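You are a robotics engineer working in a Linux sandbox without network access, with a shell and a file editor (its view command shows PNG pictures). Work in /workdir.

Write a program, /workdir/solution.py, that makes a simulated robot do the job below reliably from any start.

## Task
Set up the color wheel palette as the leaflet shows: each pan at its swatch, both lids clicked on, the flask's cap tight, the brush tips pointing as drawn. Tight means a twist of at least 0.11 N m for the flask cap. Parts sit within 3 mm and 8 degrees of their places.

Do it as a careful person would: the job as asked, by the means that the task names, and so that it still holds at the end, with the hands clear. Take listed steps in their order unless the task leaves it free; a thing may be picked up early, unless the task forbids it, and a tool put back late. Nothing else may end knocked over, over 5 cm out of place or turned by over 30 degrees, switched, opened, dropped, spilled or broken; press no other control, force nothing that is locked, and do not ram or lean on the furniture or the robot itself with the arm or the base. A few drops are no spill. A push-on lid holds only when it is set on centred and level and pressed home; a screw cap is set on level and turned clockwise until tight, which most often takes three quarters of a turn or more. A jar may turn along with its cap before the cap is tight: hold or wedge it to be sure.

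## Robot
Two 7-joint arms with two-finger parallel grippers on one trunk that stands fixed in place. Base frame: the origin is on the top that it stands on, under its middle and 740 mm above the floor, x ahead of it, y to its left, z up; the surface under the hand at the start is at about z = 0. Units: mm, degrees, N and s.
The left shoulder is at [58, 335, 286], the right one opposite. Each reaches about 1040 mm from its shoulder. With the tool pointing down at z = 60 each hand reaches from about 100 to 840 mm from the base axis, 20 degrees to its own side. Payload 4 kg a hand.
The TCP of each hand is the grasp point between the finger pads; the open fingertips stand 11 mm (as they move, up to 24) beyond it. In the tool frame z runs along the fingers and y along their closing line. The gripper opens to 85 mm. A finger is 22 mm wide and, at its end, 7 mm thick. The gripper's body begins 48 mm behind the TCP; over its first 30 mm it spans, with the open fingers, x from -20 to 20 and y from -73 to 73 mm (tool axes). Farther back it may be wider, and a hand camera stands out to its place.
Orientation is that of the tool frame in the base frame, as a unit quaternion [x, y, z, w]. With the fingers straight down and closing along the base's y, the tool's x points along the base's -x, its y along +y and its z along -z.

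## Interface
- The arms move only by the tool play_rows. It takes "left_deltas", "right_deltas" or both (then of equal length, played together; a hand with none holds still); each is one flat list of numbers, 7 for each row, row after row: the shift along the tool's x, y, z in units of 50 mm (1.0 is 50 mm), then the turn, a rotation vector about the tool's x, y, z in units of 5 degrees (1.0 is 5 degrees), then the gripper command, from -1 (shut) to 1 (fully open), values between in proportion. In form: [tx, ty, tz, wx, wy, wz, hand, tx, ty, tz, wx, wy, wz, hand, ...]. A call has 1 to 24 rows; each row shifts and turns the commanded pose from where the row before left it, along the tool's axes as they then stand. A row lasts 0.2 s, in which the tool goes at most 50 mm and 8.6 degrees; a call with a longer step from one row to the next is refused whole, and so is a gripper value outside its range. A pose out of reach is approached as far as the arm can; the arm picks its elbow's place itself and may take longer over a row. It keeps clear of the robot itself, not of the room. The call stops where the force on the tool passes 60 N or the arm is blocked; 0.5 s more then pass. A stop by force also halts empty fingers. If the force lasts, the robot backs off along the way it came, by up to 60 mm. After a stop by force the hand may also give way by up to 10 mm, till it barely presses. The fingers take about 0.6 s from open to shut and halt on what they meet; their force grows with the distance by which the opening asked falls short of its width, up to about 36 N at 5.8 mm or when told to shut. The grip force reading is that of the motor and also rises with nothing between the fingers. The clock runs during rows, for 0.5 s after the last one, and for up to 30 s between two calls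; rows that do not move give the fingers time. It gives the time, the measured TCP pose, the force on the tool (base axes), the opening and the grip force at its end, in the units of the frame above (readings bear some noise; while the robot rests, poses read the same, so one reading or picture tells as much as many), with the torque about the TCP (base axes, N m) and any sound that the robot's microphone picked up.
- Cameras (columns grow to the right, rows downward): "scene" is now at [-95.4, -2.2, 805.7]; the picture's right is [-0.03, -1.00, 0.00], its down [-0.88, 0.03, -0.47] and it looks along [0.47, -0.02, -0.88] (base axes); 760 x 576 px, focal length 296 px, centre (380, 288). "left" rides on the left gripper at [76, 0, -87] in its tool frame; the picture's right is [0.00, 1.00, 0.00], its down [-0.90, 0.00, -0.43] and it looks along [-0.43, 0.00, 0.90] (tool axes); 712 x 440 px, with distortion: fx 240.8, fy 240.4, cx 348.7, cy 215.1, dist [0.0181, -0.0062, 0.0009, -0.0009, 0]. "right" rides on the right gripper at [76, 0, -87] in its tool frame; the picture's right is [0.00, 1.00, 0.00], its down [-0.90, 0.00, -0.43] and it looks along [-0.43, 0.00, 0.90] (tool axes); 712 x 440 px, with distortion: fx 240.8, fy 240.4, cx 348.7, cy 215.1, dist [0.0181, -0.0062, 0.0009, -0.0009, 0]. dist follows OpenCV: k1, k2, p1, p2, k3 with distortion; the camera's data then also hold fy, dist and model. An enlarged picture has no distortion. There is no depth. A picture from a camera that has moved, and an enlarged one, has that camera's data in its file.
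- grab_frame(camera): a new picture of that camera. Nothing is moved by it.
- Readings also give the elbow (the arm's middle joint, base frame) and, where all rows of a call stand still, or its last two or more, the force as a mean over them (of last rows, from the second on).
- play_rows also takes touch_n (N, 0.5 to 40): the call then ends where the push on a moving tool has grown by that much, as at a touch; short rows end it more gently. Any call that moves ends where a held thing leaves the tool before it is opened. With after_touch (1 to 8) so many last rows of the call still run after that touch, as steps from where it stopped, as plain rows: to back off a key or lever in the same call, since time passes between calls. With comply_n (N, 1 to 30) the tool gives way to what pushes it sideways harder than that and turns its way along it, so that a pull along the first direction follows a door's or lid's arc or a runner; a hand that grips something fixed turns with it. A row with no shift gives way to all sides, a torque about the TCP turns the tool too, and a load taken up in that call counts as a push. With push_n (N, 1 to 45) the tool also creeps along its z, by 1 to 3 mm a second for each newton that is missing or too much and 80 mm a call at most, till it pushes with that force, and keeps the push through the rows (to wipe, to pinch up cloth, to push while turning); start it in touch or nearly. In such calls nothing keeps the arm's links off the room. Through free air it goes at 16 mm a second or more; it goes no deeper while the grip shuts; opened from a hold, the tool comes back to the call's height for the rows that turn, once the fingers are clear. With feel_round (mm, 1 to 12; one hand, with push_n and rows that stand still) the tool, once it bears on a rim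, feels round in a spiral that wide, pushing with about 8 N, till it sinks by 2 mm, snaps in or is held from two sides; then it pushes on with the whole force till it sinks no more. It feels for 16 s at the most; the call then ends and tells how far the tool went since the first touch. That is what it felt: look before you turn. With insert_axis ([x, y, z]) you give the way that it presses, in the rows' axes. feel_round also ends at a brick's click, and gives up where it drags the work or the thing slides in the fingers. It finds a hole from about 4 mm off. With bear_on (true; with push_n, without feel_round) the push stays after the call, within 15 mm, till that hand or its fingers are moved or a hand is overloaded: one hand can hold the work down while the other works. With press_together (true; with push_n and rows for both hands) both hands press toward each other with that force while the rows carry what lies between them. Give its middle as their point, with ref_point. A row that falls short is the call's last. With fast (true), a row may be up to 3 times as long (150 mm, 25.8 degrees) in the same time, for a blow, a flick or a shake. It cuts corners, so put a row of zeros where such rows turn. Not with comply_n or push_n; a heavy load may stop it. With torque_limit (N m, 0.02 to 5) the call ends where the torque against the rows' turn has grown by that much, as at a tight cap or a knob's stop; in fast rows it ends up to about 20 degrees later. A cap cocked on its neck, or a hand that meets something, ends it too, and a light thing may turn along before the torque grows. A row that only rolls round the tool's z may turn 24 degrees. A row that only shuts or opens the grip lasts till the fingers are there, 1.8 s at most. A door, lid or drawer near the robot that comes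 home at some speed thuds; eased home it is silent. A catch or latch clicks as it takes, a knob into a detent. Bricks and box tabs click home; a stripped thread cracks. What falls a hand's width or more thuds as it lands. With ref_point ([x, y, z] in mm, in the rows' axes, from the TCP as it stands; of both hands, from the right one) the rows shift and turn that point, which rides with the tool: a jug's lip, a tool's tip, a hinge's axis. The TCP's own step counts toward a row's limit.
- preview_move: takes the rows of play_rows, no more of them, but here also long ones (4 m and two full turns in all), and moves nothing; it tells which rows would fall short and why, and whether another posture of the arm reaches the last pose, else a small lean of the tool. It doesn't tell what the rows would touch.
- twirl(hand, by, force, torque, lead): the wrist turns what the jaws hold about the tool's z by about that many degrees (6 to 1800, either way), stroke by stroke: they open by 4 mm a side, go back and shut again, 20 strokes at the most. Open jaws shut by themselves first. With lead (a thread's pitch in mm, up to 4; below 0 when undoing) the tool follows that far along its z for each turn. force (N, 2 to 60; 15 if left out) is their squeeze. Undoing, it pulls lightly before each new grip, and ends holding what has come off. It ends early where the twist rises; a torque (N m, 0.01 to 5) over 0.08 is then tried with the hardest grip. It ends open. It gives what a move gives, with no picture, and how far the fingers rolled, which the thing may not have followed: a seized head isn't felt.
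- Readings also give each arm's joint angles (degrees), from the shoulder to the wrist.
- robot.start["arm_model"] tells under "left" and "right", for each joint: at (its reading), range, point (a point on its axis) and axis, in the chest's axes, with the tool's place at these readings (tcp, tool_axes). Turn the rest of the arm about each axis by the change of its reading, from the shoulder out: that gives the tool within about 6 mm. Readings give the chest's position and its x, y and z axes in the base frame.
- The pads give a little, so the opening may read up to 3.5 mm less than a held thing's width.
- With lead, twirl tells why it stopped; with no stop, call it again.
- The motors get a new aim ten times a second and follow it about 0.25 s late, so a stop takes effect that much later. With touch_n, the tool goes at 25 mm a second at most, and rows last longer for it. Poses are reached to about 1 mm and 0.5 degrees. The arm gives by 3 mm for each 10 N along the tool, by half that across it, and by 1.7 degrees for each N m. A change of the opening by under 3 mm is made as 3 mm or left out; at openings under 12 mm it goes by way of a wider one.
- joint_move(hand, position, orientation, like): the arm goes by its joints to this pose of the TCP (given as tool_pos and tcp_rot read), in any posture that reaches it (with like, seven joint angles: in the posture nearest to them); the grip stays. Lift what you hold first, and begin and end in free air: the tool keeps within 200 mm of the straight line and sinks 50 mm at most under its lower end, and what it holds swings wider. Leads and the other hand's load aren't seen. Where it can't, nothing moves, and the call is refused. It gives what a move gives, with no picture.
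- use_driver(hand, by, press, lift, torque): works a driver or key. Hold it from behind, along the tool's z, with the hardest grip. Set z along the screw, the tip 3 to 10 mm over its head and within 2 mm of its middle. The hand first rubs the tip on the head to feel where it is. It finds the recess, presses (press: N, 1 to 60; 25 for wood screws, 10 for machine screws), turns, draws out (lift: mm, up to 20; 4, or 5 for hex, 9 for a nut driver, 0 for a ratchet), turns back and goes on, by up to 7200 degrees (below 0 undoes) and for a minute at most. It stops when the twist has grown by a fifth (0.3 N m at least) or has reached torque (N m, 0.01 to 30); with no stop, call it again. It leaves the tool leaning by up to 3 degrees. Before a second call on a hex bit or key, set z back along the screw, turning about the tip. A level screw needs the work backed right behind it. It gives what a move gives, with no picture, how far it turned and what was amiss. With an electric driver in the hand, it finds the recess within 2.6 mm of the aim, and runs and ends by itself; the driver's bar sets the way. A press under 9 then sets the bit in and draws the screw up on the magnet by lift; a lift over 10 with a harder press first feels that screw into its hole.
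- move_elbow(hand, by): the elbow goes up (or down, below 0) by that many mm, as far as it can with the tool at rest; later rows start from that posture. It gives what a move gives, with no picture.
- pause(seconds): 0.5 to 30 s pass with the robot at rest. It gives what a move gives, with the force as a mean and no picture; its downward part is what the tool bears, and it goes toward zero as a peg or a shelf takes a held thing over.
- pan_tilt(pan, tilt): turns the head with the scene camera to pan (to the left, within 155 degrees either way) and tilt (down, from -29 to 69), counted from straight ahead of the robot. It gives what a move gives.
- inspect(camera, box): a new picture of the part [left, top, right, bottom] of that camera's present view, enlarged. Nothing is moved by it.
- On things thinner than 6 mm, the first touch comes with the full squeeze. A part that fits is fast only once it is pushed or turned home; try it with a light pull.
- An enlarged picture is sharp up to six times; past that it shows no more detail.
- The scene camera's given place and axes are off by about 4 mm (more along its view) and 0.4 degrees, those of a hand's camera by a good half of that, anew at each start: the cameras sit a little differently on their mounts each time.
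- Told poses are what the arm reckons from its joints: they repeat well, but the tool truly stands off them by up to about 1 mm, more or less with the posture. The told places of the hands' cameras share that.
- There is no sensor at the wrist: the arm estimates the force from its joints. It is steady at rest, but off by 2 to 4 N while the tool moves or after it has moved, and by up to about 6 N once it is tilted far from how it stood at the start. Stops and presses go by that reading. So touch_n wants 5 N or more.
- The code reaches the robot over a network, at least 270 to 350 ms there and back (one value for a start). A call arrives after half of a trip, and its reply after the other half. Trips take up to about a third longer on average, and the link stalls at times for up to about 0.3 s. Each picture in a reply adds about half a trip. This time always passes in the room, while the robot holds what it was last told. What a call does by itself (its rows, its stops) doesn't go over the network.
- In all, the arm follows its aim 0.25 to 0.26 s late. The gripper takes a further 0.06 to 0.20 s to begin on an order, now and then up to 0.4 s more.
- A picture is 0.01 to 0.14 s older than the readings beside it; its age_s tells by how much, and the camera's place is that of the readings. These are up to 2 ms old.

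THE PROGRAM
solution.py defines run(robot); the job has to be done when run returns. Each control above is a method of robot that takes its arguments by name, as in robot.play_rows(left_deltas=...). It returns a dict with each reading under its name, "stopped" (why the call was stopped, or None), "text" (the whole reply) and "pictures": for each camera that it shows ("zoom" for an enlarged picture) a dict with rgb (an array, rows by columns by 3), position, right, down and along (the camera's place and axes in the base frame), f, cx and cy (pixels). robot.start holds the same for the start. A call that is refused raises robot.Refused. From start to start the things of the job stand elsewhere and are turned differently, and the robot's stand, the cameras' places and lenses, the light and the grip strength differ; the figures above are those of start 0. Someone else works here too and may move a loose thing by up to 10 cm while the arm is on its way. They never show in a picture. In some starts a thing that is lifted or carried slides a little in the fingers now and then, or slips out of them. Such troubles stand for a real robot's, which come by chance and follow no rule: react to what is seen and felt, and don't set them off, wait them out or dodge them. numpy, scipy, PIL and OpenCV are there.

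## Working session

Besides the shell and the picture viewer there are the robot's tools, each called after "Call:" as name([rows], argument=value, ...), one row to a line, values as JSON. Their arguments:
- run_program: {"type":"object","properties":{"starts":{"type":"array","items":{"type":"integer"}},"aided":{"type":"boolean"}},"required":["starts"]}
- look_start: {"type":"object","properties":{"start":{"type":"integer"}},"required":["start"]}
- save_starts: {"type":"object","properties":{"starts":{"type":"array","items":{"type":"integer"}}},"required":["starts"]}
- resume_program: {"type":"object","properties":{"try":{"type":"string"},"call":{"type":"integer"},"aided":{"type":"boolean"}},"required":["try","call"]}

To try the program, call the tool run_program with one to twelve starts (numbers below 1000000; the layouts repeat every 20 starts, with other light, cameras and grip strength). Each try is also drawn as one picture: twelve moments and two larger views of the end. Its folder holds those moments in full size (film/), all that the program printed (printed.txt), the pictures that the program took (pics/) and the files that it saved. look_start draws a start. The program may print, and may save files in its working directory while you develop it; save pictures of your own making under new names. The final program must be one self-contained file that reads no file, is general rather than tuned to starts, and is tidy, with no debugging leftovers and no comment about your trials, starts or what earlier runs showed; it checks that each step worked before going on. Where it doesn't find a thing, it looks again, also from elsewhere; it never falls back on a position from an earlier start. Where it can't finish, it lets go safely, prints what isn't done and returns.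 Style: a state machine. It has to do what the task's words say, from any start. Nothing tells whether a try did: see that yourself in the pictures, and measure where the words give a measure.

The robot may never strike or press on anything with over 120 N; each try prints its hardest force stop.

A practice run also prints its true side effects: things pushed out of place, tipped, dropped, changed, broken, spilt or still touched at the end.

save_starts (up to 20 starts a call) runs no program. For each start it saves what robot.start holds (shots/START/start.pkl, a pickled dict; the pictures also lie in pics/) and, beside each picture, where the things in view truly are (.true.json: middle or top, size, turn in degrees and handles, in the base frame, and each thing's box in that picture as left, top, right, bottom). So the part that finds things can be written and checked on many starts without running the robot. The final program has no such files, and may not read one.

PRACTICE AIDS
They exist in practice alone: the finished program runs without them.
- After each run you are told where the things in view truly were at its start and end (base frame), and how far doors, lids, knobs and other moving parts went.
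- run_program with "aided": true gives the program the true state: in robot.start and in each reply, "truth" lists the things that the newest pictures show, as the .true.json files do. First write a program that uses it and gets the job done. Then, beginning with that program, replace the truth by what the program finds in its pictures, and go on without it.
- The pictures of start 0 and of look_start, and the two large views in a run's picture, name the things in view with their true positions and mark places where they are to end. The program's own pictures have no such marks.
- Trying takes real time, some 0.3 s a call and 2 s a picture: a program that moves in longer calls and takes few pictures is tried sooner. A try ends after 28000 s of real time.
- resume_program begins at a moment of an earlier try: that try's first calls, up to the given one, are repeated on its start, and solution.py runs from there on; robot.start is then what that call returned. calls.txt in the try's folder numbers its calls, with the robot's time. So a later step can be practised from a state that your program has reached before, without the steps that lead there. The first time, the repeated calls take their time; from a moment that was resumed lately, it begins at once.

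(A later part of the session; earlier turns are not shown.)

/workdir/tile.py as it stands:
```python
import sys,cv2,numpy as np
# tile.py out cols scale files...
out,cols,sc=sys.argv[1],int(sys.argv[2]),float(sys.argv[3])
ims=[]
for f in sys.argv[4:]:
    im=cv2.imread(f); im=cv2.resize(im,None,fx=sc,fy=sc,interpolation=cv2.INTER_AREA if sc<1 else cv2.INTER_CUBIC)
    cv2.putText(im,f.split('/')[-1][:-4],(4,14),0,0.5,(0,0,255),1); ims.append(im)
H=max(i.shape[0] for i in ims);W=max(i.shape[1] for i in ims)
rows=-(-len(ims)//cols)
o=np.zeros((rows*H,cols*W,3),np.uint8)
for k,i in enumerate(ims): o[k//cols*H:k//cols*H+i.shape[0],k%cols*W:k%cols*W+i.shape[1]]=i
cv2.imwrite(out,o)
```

```bash
cd /workdir; grep -vE "^(go|jm).*\[\] \[\]$" runs/009_start0/printed.txt | sed 's/the force on the tool changed.*tool got/TOUCH/' | cut -c1-420; P=runs/009_start0/pics; python3 tile.py v/a.png 5 0.45 $P/*zoom.png
```

```text
CUP
grip [245.7, -216.9, 159.9] F [-0.6, -0.1, -0.9] M [0.09, -0.06, 0.05] w 52.0 0.0 t 7.7 [] []
grip [245.2, -216.6, 42.7] F [-0.4, -0.4, 0.2] M [0.13, -0.11, 0.15] w 35.6 35.4 t 14.0 [] []
go [341.0, -27.7, 60.1] F [-1.4, -2.5, 1.4] M [0.25, -0.22, 0.02] w 35.6 36.2 t 27.8 ["stopped in row 9 (right hand): TOUCH"] []
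grip [341.0, -27.5, 60.0] F [-1.1, -2.0, 0.5] M [0.24, -0.22, 0.02] w 46.4 0.1 t 29.5 [] []
LID
grip [314.4, -218.8, 159.8] F [-0.6, -1.9, -0.5] M [0.28, -0.08, 0.01] w 56.4 0.1 t 36.1 [] []
grip [315.5, -219.2, 29.7] F [-1.8, -2.2, 0.6] M [0.31, -0.32, -0.02] w 42.0 36.0 t 42.6 [] []
go [340.9, -22.0, 67.5] F [-2.2, -0.1, 0.3] M [0.09, -0.29, 0.09] w 42.0 35.6 t 55.2 ["stopped in row 13 (right hand): TOUCH"] []
push10 [341.3, -21.8, 65.1] F [-4.0, -3.5, 9.2] M [0.19, -0.3, 0.05] w 42.0 36.0 t 57.4 [] []
push16 [341.8, -22.0, 63.9] F [-3.8, -4.9, 15.3] M [0.15, -0.23, 0.02] w 42.0 35.8 t 59.0 [] []
push24 [340.8, -22.1, 60.7] F [-6.1, -4.7, 21.3] M [0.07, -0.2, 0.08] w 42.0 35.6 t 60.7 ['heard: snap'] ['heard']
push32 [340.8, -20.5, 50.9] F [-5.1, -4.2, 21.0] M [0.31, 0.04, 0.08] w 41.6 34.5 t 62.3 [] []
push40 [341.0, -20.4, 50.7] F [-7.3, -7.2, 40.6] M [0.21, 0.41, 0.11] w 41.6 34.1 t 63.9 [] []
grip [340.9, -20.3, 50.8] F [-1.8, -1.6, -0.7] M [0.37, -0.23, 0.01] w 52.4 0.0 t 66.6 [] []
FLASK
grip [383.7, -219.4, 160.0] F [-2.3, -1.5, -2.6] M [0.26, -0.31, 0.08] w 52.4 0.2 t 73.0 [] []
grip [384.6, -219.7, 56.2] F [-1.8, -1.4, -0.9] M [0.21, -0.2, 0.12] w 38.0 36.0 t 79.1 [] []
go [340.6, 24.0, 79.1] F [-1.4, -2.5, -0.4] M [0.32, -0.12, 0.1] w 38.0 35.8 t 90.2 ["stopped in row 6 (right hand): TOUCH"] []
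grip [341.2, 24.8, 79.4] F [-2.0, -2.4, -0.4] M [0.44, -0.26, 0.04] w 48.0 0.0 t 92.2 [] []
CAP
grip [375.2, -319.6, 159.8] F [-1.1, -0.9, -0.6] M [0.24, -0.08, 0.07] w 42.0 0.1 t 99.5 [] []
grip [374.4, -320.4, 32.5] F [-1.0, -3.7, -0.3] M [0.66, -0.16, 0.09] w 28.0 36.1 t 105.8 [] []
go [341.0, 24.8, 99.4] F [-0.9, -1.0, -0.9] M [0.3, -0.09, 0.08] w 28.0 35.6 t 119.4 ["stopped in row 14 (right hand): TOUCH"] []
twirl [339.5, 24.5, 94.6] F [-2.4, -2.7, -1.1] M [0.46, -0.34, 0.03] w 42.0 0.0 t 169.5 ['fingers rolled: 720.0', 'strokes: 5'] []
BRUSH
grip [485.2, -233.5, 159.9] F [-0.5, -0.7, -0.7] M [0.17, 0.03, -0.1] w 22.0 0.0 t 182.7 [] []
grip [485.5, -233.8, 40.5] F [-1.0, -1.5, 1.1] M [0.37, -0.14, 0.06] w 9.6 35.8 t 188.9 [] []
go [310.8, -146.4, 52.4] F [-1.7, -1.8, 1.0] M [0.25, -0.28, -0.01] w 9.6 36.2 t 200.9 ["stopped in row 9 (right hand): TOUCH"] []
grip [310.8, -146.4, 52.4] F [-1.6, -1.6, 0.6] M [0.25, -0.27, -0.03] w 18.4 0.1 t 202.7 [] []
```

View /workdir/v/a.png

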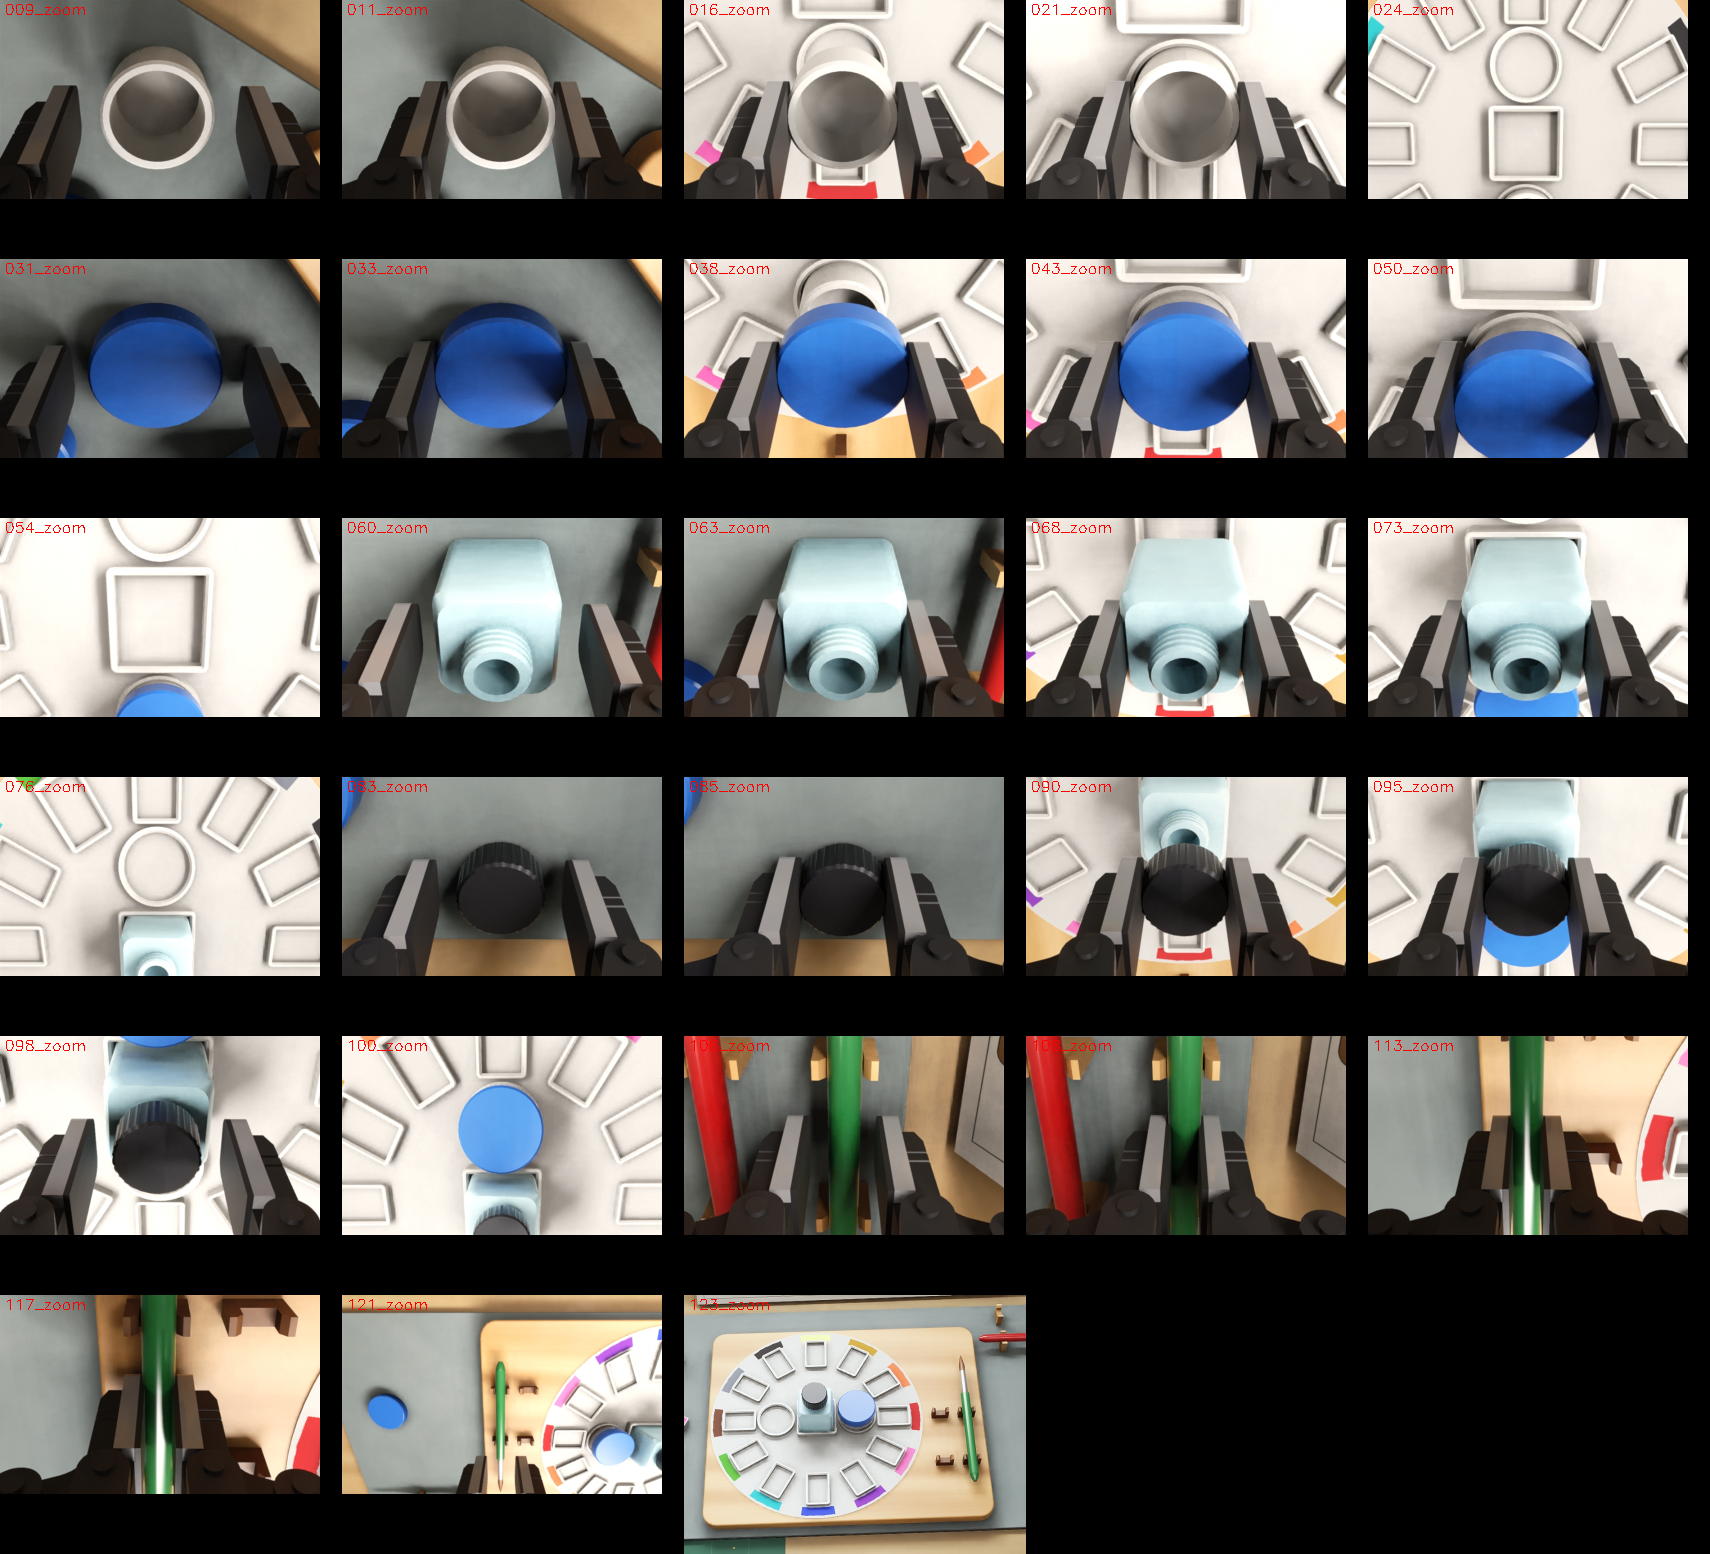

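```bash
cd /workdir && ls && ls src v | head -100 && cat src/00_head.py src/20_chain.py
```

```text
dv.py
e1.py
e2.py
e3.py
e4.py
e5.py
e6.py
g1.py
g2.py
g3.py
g4.py
k1.py
lib0.py
lib1.py
mk.sh
off0.pkl
pics
runs
shots
solution.py
src
start0
t1.py
tile.py
v
src:
00_head.py
20_chain.py

v:
a.png
c.png
scenes0.png
scenes1.png
scenes2.png
scenes3.png
scenes4.png
"""Sets up the color wheel palette as its leaflet shows.

Lengths are in mm, angles in degrees, forces in N. A pose is a 4 x 4 matrix.
A part's frame has its origin in the middle of its foot, z up, x along its length.
"""
import itertools
from dataclasses import dataclass, field

import cv2
import numpy as np
from scipy import ndimage
from scipy.optimize import linear_sum_assignment
from scipy.spatial.transform import Rotation

UP = np.array([0.0, 0.0, 1.0])


# ------------------------------------------------------------------ poses

def pose(position=(0, 0, 0), rotation=np.eye(3)):
    matrix = np.eye(4)
    matrix[:3, :3] = rotation
    matrix[:3, 3] = position
    return matrix


def turn(vector):
    return Rotation.from_rotvec(vector, degrees=True).as_matrix()


def turn_of(rotation):
    return Rotation.from_matrix(rotation).as_rotvec(degrees=True)


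def yawed(angle):
    return turn([0, 0, angle])


def shifted(frame, shift):
    moved = frame.copy()
    moved[..., :3, 3] += shift
    return moved


def apply(frame, points):
    return np.asarray(points, float) @ np.swapaxes(frame[..., :3, :3], -1, -2) + (
        frame[..., None, :3, 3] if frame.ndim > 2 else frame[:3, 3])


def unit(vectors):
    return vectors / np.maximum(np.linalg.norm(vectors, axis=-1, keepdims=True), 1e-9)


def yaw_of(frame):
    return np.degrees(np.arctan2(frame[1, 0] - frame[0, 1], frame[0, 0] + frame[1, 1]))


def tilt_of(frame):
    return np.degrees(np.arccos(np.clip(frame[2, 2], -1, 1)))


def wrapped(angle, period=360.0):
    return (angle + period / 2) % period - period / 2


def tool_down(yaw, lean=0.0):
    """Fingers down; at yaw 0 the camera is on the robot's side, and a lean raises it."""
    return yawed(yaw) @ turn([0, 180 + lean, 0])


def between(start, end, shares, spin=None):
    """Poses on the straight way from start to end; spin is the turn about the vertical."""
    shares = np.asarray(shares, float)[:, None]
    if spin is None:
        spin = yaw_of(end @ np.linalg.inv(start))
    rest = turn_of(start[:3, :3].T @ yawed(-spin) @ end[:3, :3])
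    frames = np.tile(np.eye(4), (len(shares), 1, 1))
    frames[:, :3, :3] = turn(shares * UP * spin) @ start[:3, :3] @ turn(shares * rest)
    frames[:, :3, 3] = start[:3, 3] + shares * (end[:3, 3] - start[:3, 3])
    return frames


# ------------------------------------------------------------------ kinematics

class Chain:
    """An arm's seven joints; its methods work on many postures at once."""

    def __init__(self, model, chest):
        self.limits = np.array(model["range"], float)
        self.points = apply(chest, model["point"])
        self.axes = unit(np.array(model["axis"]) @ chest[:3, :3].T)
        tool_axes = Rotation.from_matrix(np.transpose(model["tool_axes"])).as_matrix()
        self.tool = chest @ pose(model["tcp"], tool_axes)
        tools, points, axes = self.forward(-np.array([model["at"]]))
        self.tool, self.points, self.axes = tools[0], points[0], axes[0]
        self.shoulder = self.points[1]

    def forward(self, postures):
        """The tool's pose, and a point and the direction of each joint's axis."""
        count = len(postures)
        rotation, origin = np.tile(np.eye(3), (count, 1, 1)), np.zeros((count, 3))
        points, axes = np.empty((count, 7, 3)), np.empty((count, 7, 3))
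        for joint, angle in enumerate(np.radians(postures).T[:, :, None, None]):
            cross = np.cross(np.eye(3), self.axes[joint])
            points[:, joint] = rotation @ self.points[joint] + origin
            axes[:, joint] = rotation @ self.axes[joint]
            rotation = rotation @ (np.eye(3) + np.sin(angle) * cross
                                   + (1 - np.cos(angle)) * cross @ cross)
            origin = points[:, joint] - rotation @ self.points[joint]
        frames = np.tile(np.eye(4), (count, 1, 1))
        frames[:, :3, :3], frames[:, :3, 3] = rotation, origin
        return frames @ self.tool, points, axes

    def follow(self, postures, goals, rounds=2):
        """The least joint motion toward the goals, as the arm makes it, and what is missed."""
        for _ in range(rounds):
            tools, points, axes = self.forward(postures)
            twist = goals[:, :3, :3] @ np.swapaxes(tools[:, :3, :3], 1, 2)
            error = np.hstack([(goals[:, :3, 3] - tools[:, :3, 3]) / 300,
                               (twist[:, [2, 0, 1], [1, 2, 0]] - twist[:, [1, 2, 0], [2, 0, 1]]) / 2])
            effect = np.concatenate([np.cross(axes, tools[:, None, :3, 3] - points) / 300, axes], 2)
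            square = np.swapaxes(effect, 1, 2) @ effect + 1e-5 * np.eye(6)
            step = (effect @ np.linalg.solve(square, error[..., None]))[..., 0]
            postures = postures + np.clip(np.degrees(step), -25, 25)
        return postures, np.linalg.norm(error, axis=1) * 300

    def reach(self, goals, swivels):
        """Elbow-up postures for the goals, with the upper arm rolled by the swivels."""
        wrists = apply(goals, [apply(np.linalg.inv(self.tool), self.points[5])])[:, 0]
        toward = wrists - self.shoulder
        postures = np.zeros((len(goals), 7))
        bearing = np.degrees(np.arctan2(toward[:, 1], toward[:, 0])) * np.sign(self.axes[0, 2])
        postures[:, 0], postures[:, 1] = bearing + 0.7 * swivels, 25
        postures[:, 2], postures[:, 3] = swivels, 110
        free = [0, 1, 3]
        for _ in range(8):
            _, points, axes = self.forward(postures)
            effect = np.cross(axes[:, free], points[:, [5]] - points[:, free])
            square = np.swapaxes(effect, 1, 2) @ effect + np.eye(3)
            step = (effect @ np.linalg.solve(square, (wrists - points[:, 5])[..., None]))[..., 0]
            postures[:, free] += np.clip(np.degrees(step), -25, 25)
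        forearm = self.forward(postures)[0][:, :3, :3] @ self.tool[:3, :3].T
        rest = np.swapaxes(forearm, 1, 2) @ goals[:, :3, :3] @ self.tool[:3, :3].T
        angles = np.degrees(np.stack([np.arctan2(rest[:, 1, 2], rest[:, 0, 2]),
                                      np.arccos(np.clip(rest[:, 2, 2], -1, 1)),
                                      np.arctan2(rest[:, 2, 1], -rest[:, 2, 0])], 1))
        postures[:, 4:] = angles * np.sign(self.axes[[4, 5, 6], [2, 1, 2]])
        postures, missed = self.follow(postures, goals)
        return wrapped(postures), missed

    def slack(self, postures):
        """Degrees left to the nearest joint limit or to a stretched-out wrist."""
        room = np.minimum(postures - self.limits[:, 0], self.limits[:, 1] - postures)
        room[:, 3] *= 3
        return np.minimum(room.min(1), 1.5 * np.abs(postures[:, 5]) - 8)
```

```bash
cd /workdir && cat lib1.py e6.py && cat dv.py
```

```text
import time,pickle
class B:
    def __init__(s,robot,h):
        s.r=robot;s.h=h;s.last=robot.start;s.g=1.0
        s.C=Chain(robot.start['arm_model'][h],pose(robot.start['chest position'],np.transpose(robot.start['chest axes']))) if 'arm_model' in robot.start else None
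        s.out=[]
    @property
    def T(s): return pose(s.last[s.h+'_tool_pos'],Rotation.from_quat(s.last[s.h+'_tcp_rot']).as_matrix())
    def log(s,tag):
        L=s.last;h=s.h
        extra=[l for l in L['text'].split('\n') if not l.startswith(('left_','right_','chest','head','clock')) and 'joints allow' not in l]
        print(tag,L[h+'_tool_pos'],'F',L[h+'_contact_force'],'M',L[h+'_moment'],'w',L[h+'_width'],L[h+'_grasp_force'],'t',L['clock'],extra,[k for k in L if 'sound' in k or 'hear' in k])
    def jm(s,T,sw=-55):
        q,m=s.C.reach(T[None],np.array([sw]))
        s.last=s.r.joint_move(hand=s.h,position=T[:3,3].tolist(),orientation=Rotation.from_matrix(T[:3,:3]).as_quat().tolist(),like=q[0].tolist()); s.log('jm')
    def go(s,T,step=30,spin=None,tag='go',**k):
        A=s.T; n=int(max(1,np.linalg.norm(T[:3,3]-A[:3,3])/step,(abs(spin) if spin else np.linalg.norm(turn_of(A[:3,:3].T@T[:3,:3])))/7))+1
        F=between(A,T,np.linspace(0,1,n+1),spin); rows=[]
        for a,b in zip(F,F[1:]):
            d=np.linalg.inv(a)@b; rows.append(list(d[:3,3]/50)+list(turn_of(d[:3,:3])/5)+[s.g])
        for i in range(0,len(rows),24):
            s.last=s.r.play_rows(**{s.h+'_deltas':np.ravel(rows[i:i+24]).tolist()},**k); s.log(tag)
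            if s.last['stopped']: break
    def up(s,d,**k): s.go(shifted(s.T,[0,0,d]),**k)
    def still(s,n=2,tag='still',**k):
        s.last=s.r.play_rows(**{s.h+'_deltas':[0,0,0,0,0,0,s.g]*n},**k); s.log(tag)
    def op(s,w): s.g=w/42.5-1; s.still(1,'grip')
    def snap(s,box=(250,190,450,314)):
        z=s.r.inspect(camera=s.h,box=list(box))['pictures']['zoom']; z['T']=s.T; z['w']=s.last[s.h+'_width']; s.out.append(z)
def tip(w): return float(np.interp(w,[0,20,32,44,60,85],[23.9,24,23.2,21.8,18.5,10.7]))
def at(p,yaw,lean,w):
    R=tool_down(yaw,lean); return pose(np.array(p,float)-R[:,2]*tip(w),R)
def run(robot):
    l=B(robot,'left'); l.go(pose([350,500,280],tool_down(30)))
    b=B(robot,'right')
    b.go(pose([380,-200,220],tool_down(0)))
    def pick(p,yaw,lean,w,o):
        T=at(p,yaw,lean,w); b.jm(pose([T[0,3],T[1,3],160],T[:3,:3])); b.op(o); b.go(shifted(T,[0,0,30])); b.go(T,step=4,touch_n=8); b.snap(); b.op(0); b.snap()
    def over(p,yaw,lean,w,lift,spin=None):
        T=at(p,yaw,lean,w); A=b.T
        b.go(pose([A[0,3],A[1,3],T[2,3]+lift],A[:3,:3]),step=15); b.go(shifted(T,[0,0,lift]),spin=spin)
        b.go(shifted(T,[0,0,lift])-0*T); b.snap(); b.go(shifted(T,[0,0,12])); b.go(shifted(T,[0,0,12])); return T
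    print('CUP'); pick([240.4,-219.7,6+14],32,15,36,52)
    T=over([341,-21.8,22.6+14],-90,15,36,45); b.up(-16,step=2,touch_n=7); b.snap(); b.op(46); b.up(110); b.snap((250,80,450,204))
    print('LID'); pick([314,-219.2,6+1.5],-40,0,42,56)
    T=over([341,-21.8,46.6+1.5],-90,0,42,30); b.up(-22,step=1.5,touch_n=6); b.snap()
    for f in (10,16,24,32,40): b.still(4,'push%d'%f,push_n=f)
    b.snap(); b.op(52); b.up(90); b.snap((250,80,450,204))
    print('FLASK'); pick([383.8,-219.3,6+27],-87,0,38,54)
    T=over([341,24.6,22.6+27],-90,0,38,40); b.up(-16,step=2,touch_n=7); b.snap(); b.op(48); b.up(90); b.snap((250,80,450,204))
    print('CAP'); pick([374.7,-319.9,6+2],-90,0,26,42)
    T=over([341,24.6,75.6+2],-90,0,26,25); b.up(-24,step=1.5,touch_n=5); b.snap()
    b.last=robot.twirl(hand='right',by=720,force=15,torque=0.2,lead=3); b.log('twirl'); b.snap()
    b.g=b.last['right_width']/42.5-1
    b.up(70); b.snap((250,80,450,204))
    print('BRUSH'); pick([485.4,-233.8,23-7],-90,0,10,22)
    T=over([310.5,-146.9,35-7],0,0,10,30); b.up(-22,step=2,touch_n=6); b.snap(); b.op(18); b.up(100); b.snap((150,40,550,287))
    b.go(pose([350,-450,250],tool_down(-30)))
    robot.inspect(camera='scene',box=[315,235,445,333])
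    pickle.dump(b.out,open('geo.pkl','wb'))
import numpy as np, cv2, pickle, json, glob
from scipy.spatial.transform import Rotation as Rot
from scipy.optimize import least_squares
from scipy import ndimage
np.set_printoptions(precision=2,suppress=True,linewidth=170)
def loadpic(png):
    d=json.load(open(png[:-4]+'.json')); d={k:(np.array(v) if isinstance(v,list) else v) for k,v in d.items()}
    d['rgb']=cv2.imread(png)[:,:,::-1].copy(); return d
class V:
    def __init__(s,d,off=None):
        s.rgb=d['rgb']; s.p0=np.array(d['position'],float)
        s.R0=Rot.from_matrix(np.array([d['right'],d['down'],d['along']],float).T).as_matrix()
        s.f=d['f']; s.c=np.array([d['cx'],d['cy']]); s.set(np.zeros(6) if off is None else off)
        s.f0=s.f
    def set(s,o):
        s.p=s.p0+s.R0@o[:3]; s.R=s.R0@Rot.from_rotvec(np.radians(o[3:6])).as_matrix()
    def proj(s,P):
        q=(np.asarray(P,float)-s.p)@s.R
        return q[...,:2]/q[...,2:]*s.f+s.c-0.5
    def ray(s,uv):
        q=(np.asarray(uv,float)+0.5-s.c)/s.f
        return np.concatenate([q,np.ones_like(q[...,:1])],-1)@s.R.T
    def hit(s,uv,z):
        r=s.ray(uv); return s.p+r*((z-s.p[2])/r[...,2:])
    def ortho(s,x0,x1,y0,y1,z,res):
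        X,Y=np.meshgrid(np.arange(x1,x0,-res),np.arange(y1,y0,-res),indexing='ij')
        uv=s.proj(np.stack([X,Y,np.full_like(X,z)],-1)).astype(np.float32)
        return cv2.remap(s.rgb,uv[...,0],uv[...,1],cv2.INTER_CUBIC)
def tri(obs):
    A=np.zeros((3,3));b=np.zeros(3)
    for v,uv in obs:
        r=v.ray(uv); r/=np.linalg.norm(r); M=np.eye(3)-np.outer(r,r); A+=M;b+=M@v.p
    return np.linalg.solve(A,b)
def save(n,rgb): cv2.imwrite(n,np.ascontiguousarray(rgb[:,:,::-1]))
def rotz(a): return Rot.from_euler('z',a,degrees=True).as_matrix()
def rect(hx,hy,z,n=5,m=2.5):
    P=[];N=[]
    for s in (-1,1):
        for t in np.linspace(-1,1,n):
            P+=[(s*hx,t*(hy-m),z),(t*(hx-m),s*hy,z)]; N+=[(s,0,0),(0,s,0)]
    return np.array(P,float),np.array(N,float)
def circ(r,z,n=24):
    a=np.arange(n)*2*np.pi/n; N=np.stack([np.cos(a),np.sin(a),0*a],1)
    return N*r+[0,0,z],N
def search(v,img,P,N,pol,rng,T=None):
    """img HxWxC float; pol: +1 brighter along N, -1 darker, 0 any colour change. returns uv, normal, strength"""
    if T is None: T=np.cross([0,0,1.],N)
    uv=v.proj(P); t=v.proj(P+0.5*T)-uv; t/=np.linalg.norm(t,axis=1,keepdims=True)
    n=np.stack([-t[:,1],t[:,0]],1); n*=np.sign(((v.proj(P+0.5*N)-uv)*n).sum(1))[:,None]
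    s=np.arange(-rng-2,rng+2.01,0.5)
    pts=uv[:,None,None]+s[None,:,None,None]*n[:,None,None]+np.arange(-3,4,1.5)[None,None,:,None]*t[:,None,None]
    pts=pts.reshape(len(P),-1,2).astype(np.float32)
    prof=cv2.remap(img,pts[...,0],pts[...,1],cv2.INTER_LINEAR,borderMode=cv2.BORDER_REPLICATE).reshape(len(P),len(s),5,-1).mean(2)
    g=ndimage.gaussian_filter1d(prof,1.5,axis=1,order=1)*2
    pol=np.broadcast_to(pol,len(P))[:,None]
    sc=np.where(pol==0,np.linalg.norm(g,axis=2)/np.sqrt(g.shape[2]),pol*g.mean(2))
    k=np.argmax(sc[:,4:-4],1)+4; i=np.arange(len(P))
    a,b,c=sc[i,k-1],sc[i,k],sc[i,k+1]
    d=s[k]+0.5*np.clip(0.5*(a-c)/np.minimum(a-2*b+c,-1e-6),-1,1)
    H,W=img.shape[:2]
    ok=(uv[:,0]>8)&(uv[:,1]>8)&(uv[:,0]<W-8)&(uv[:,1]<H-8)&(b>=a)&(b>=c)
    return uv+d[:,None]*n,n,np.where(ok,b,0)
```

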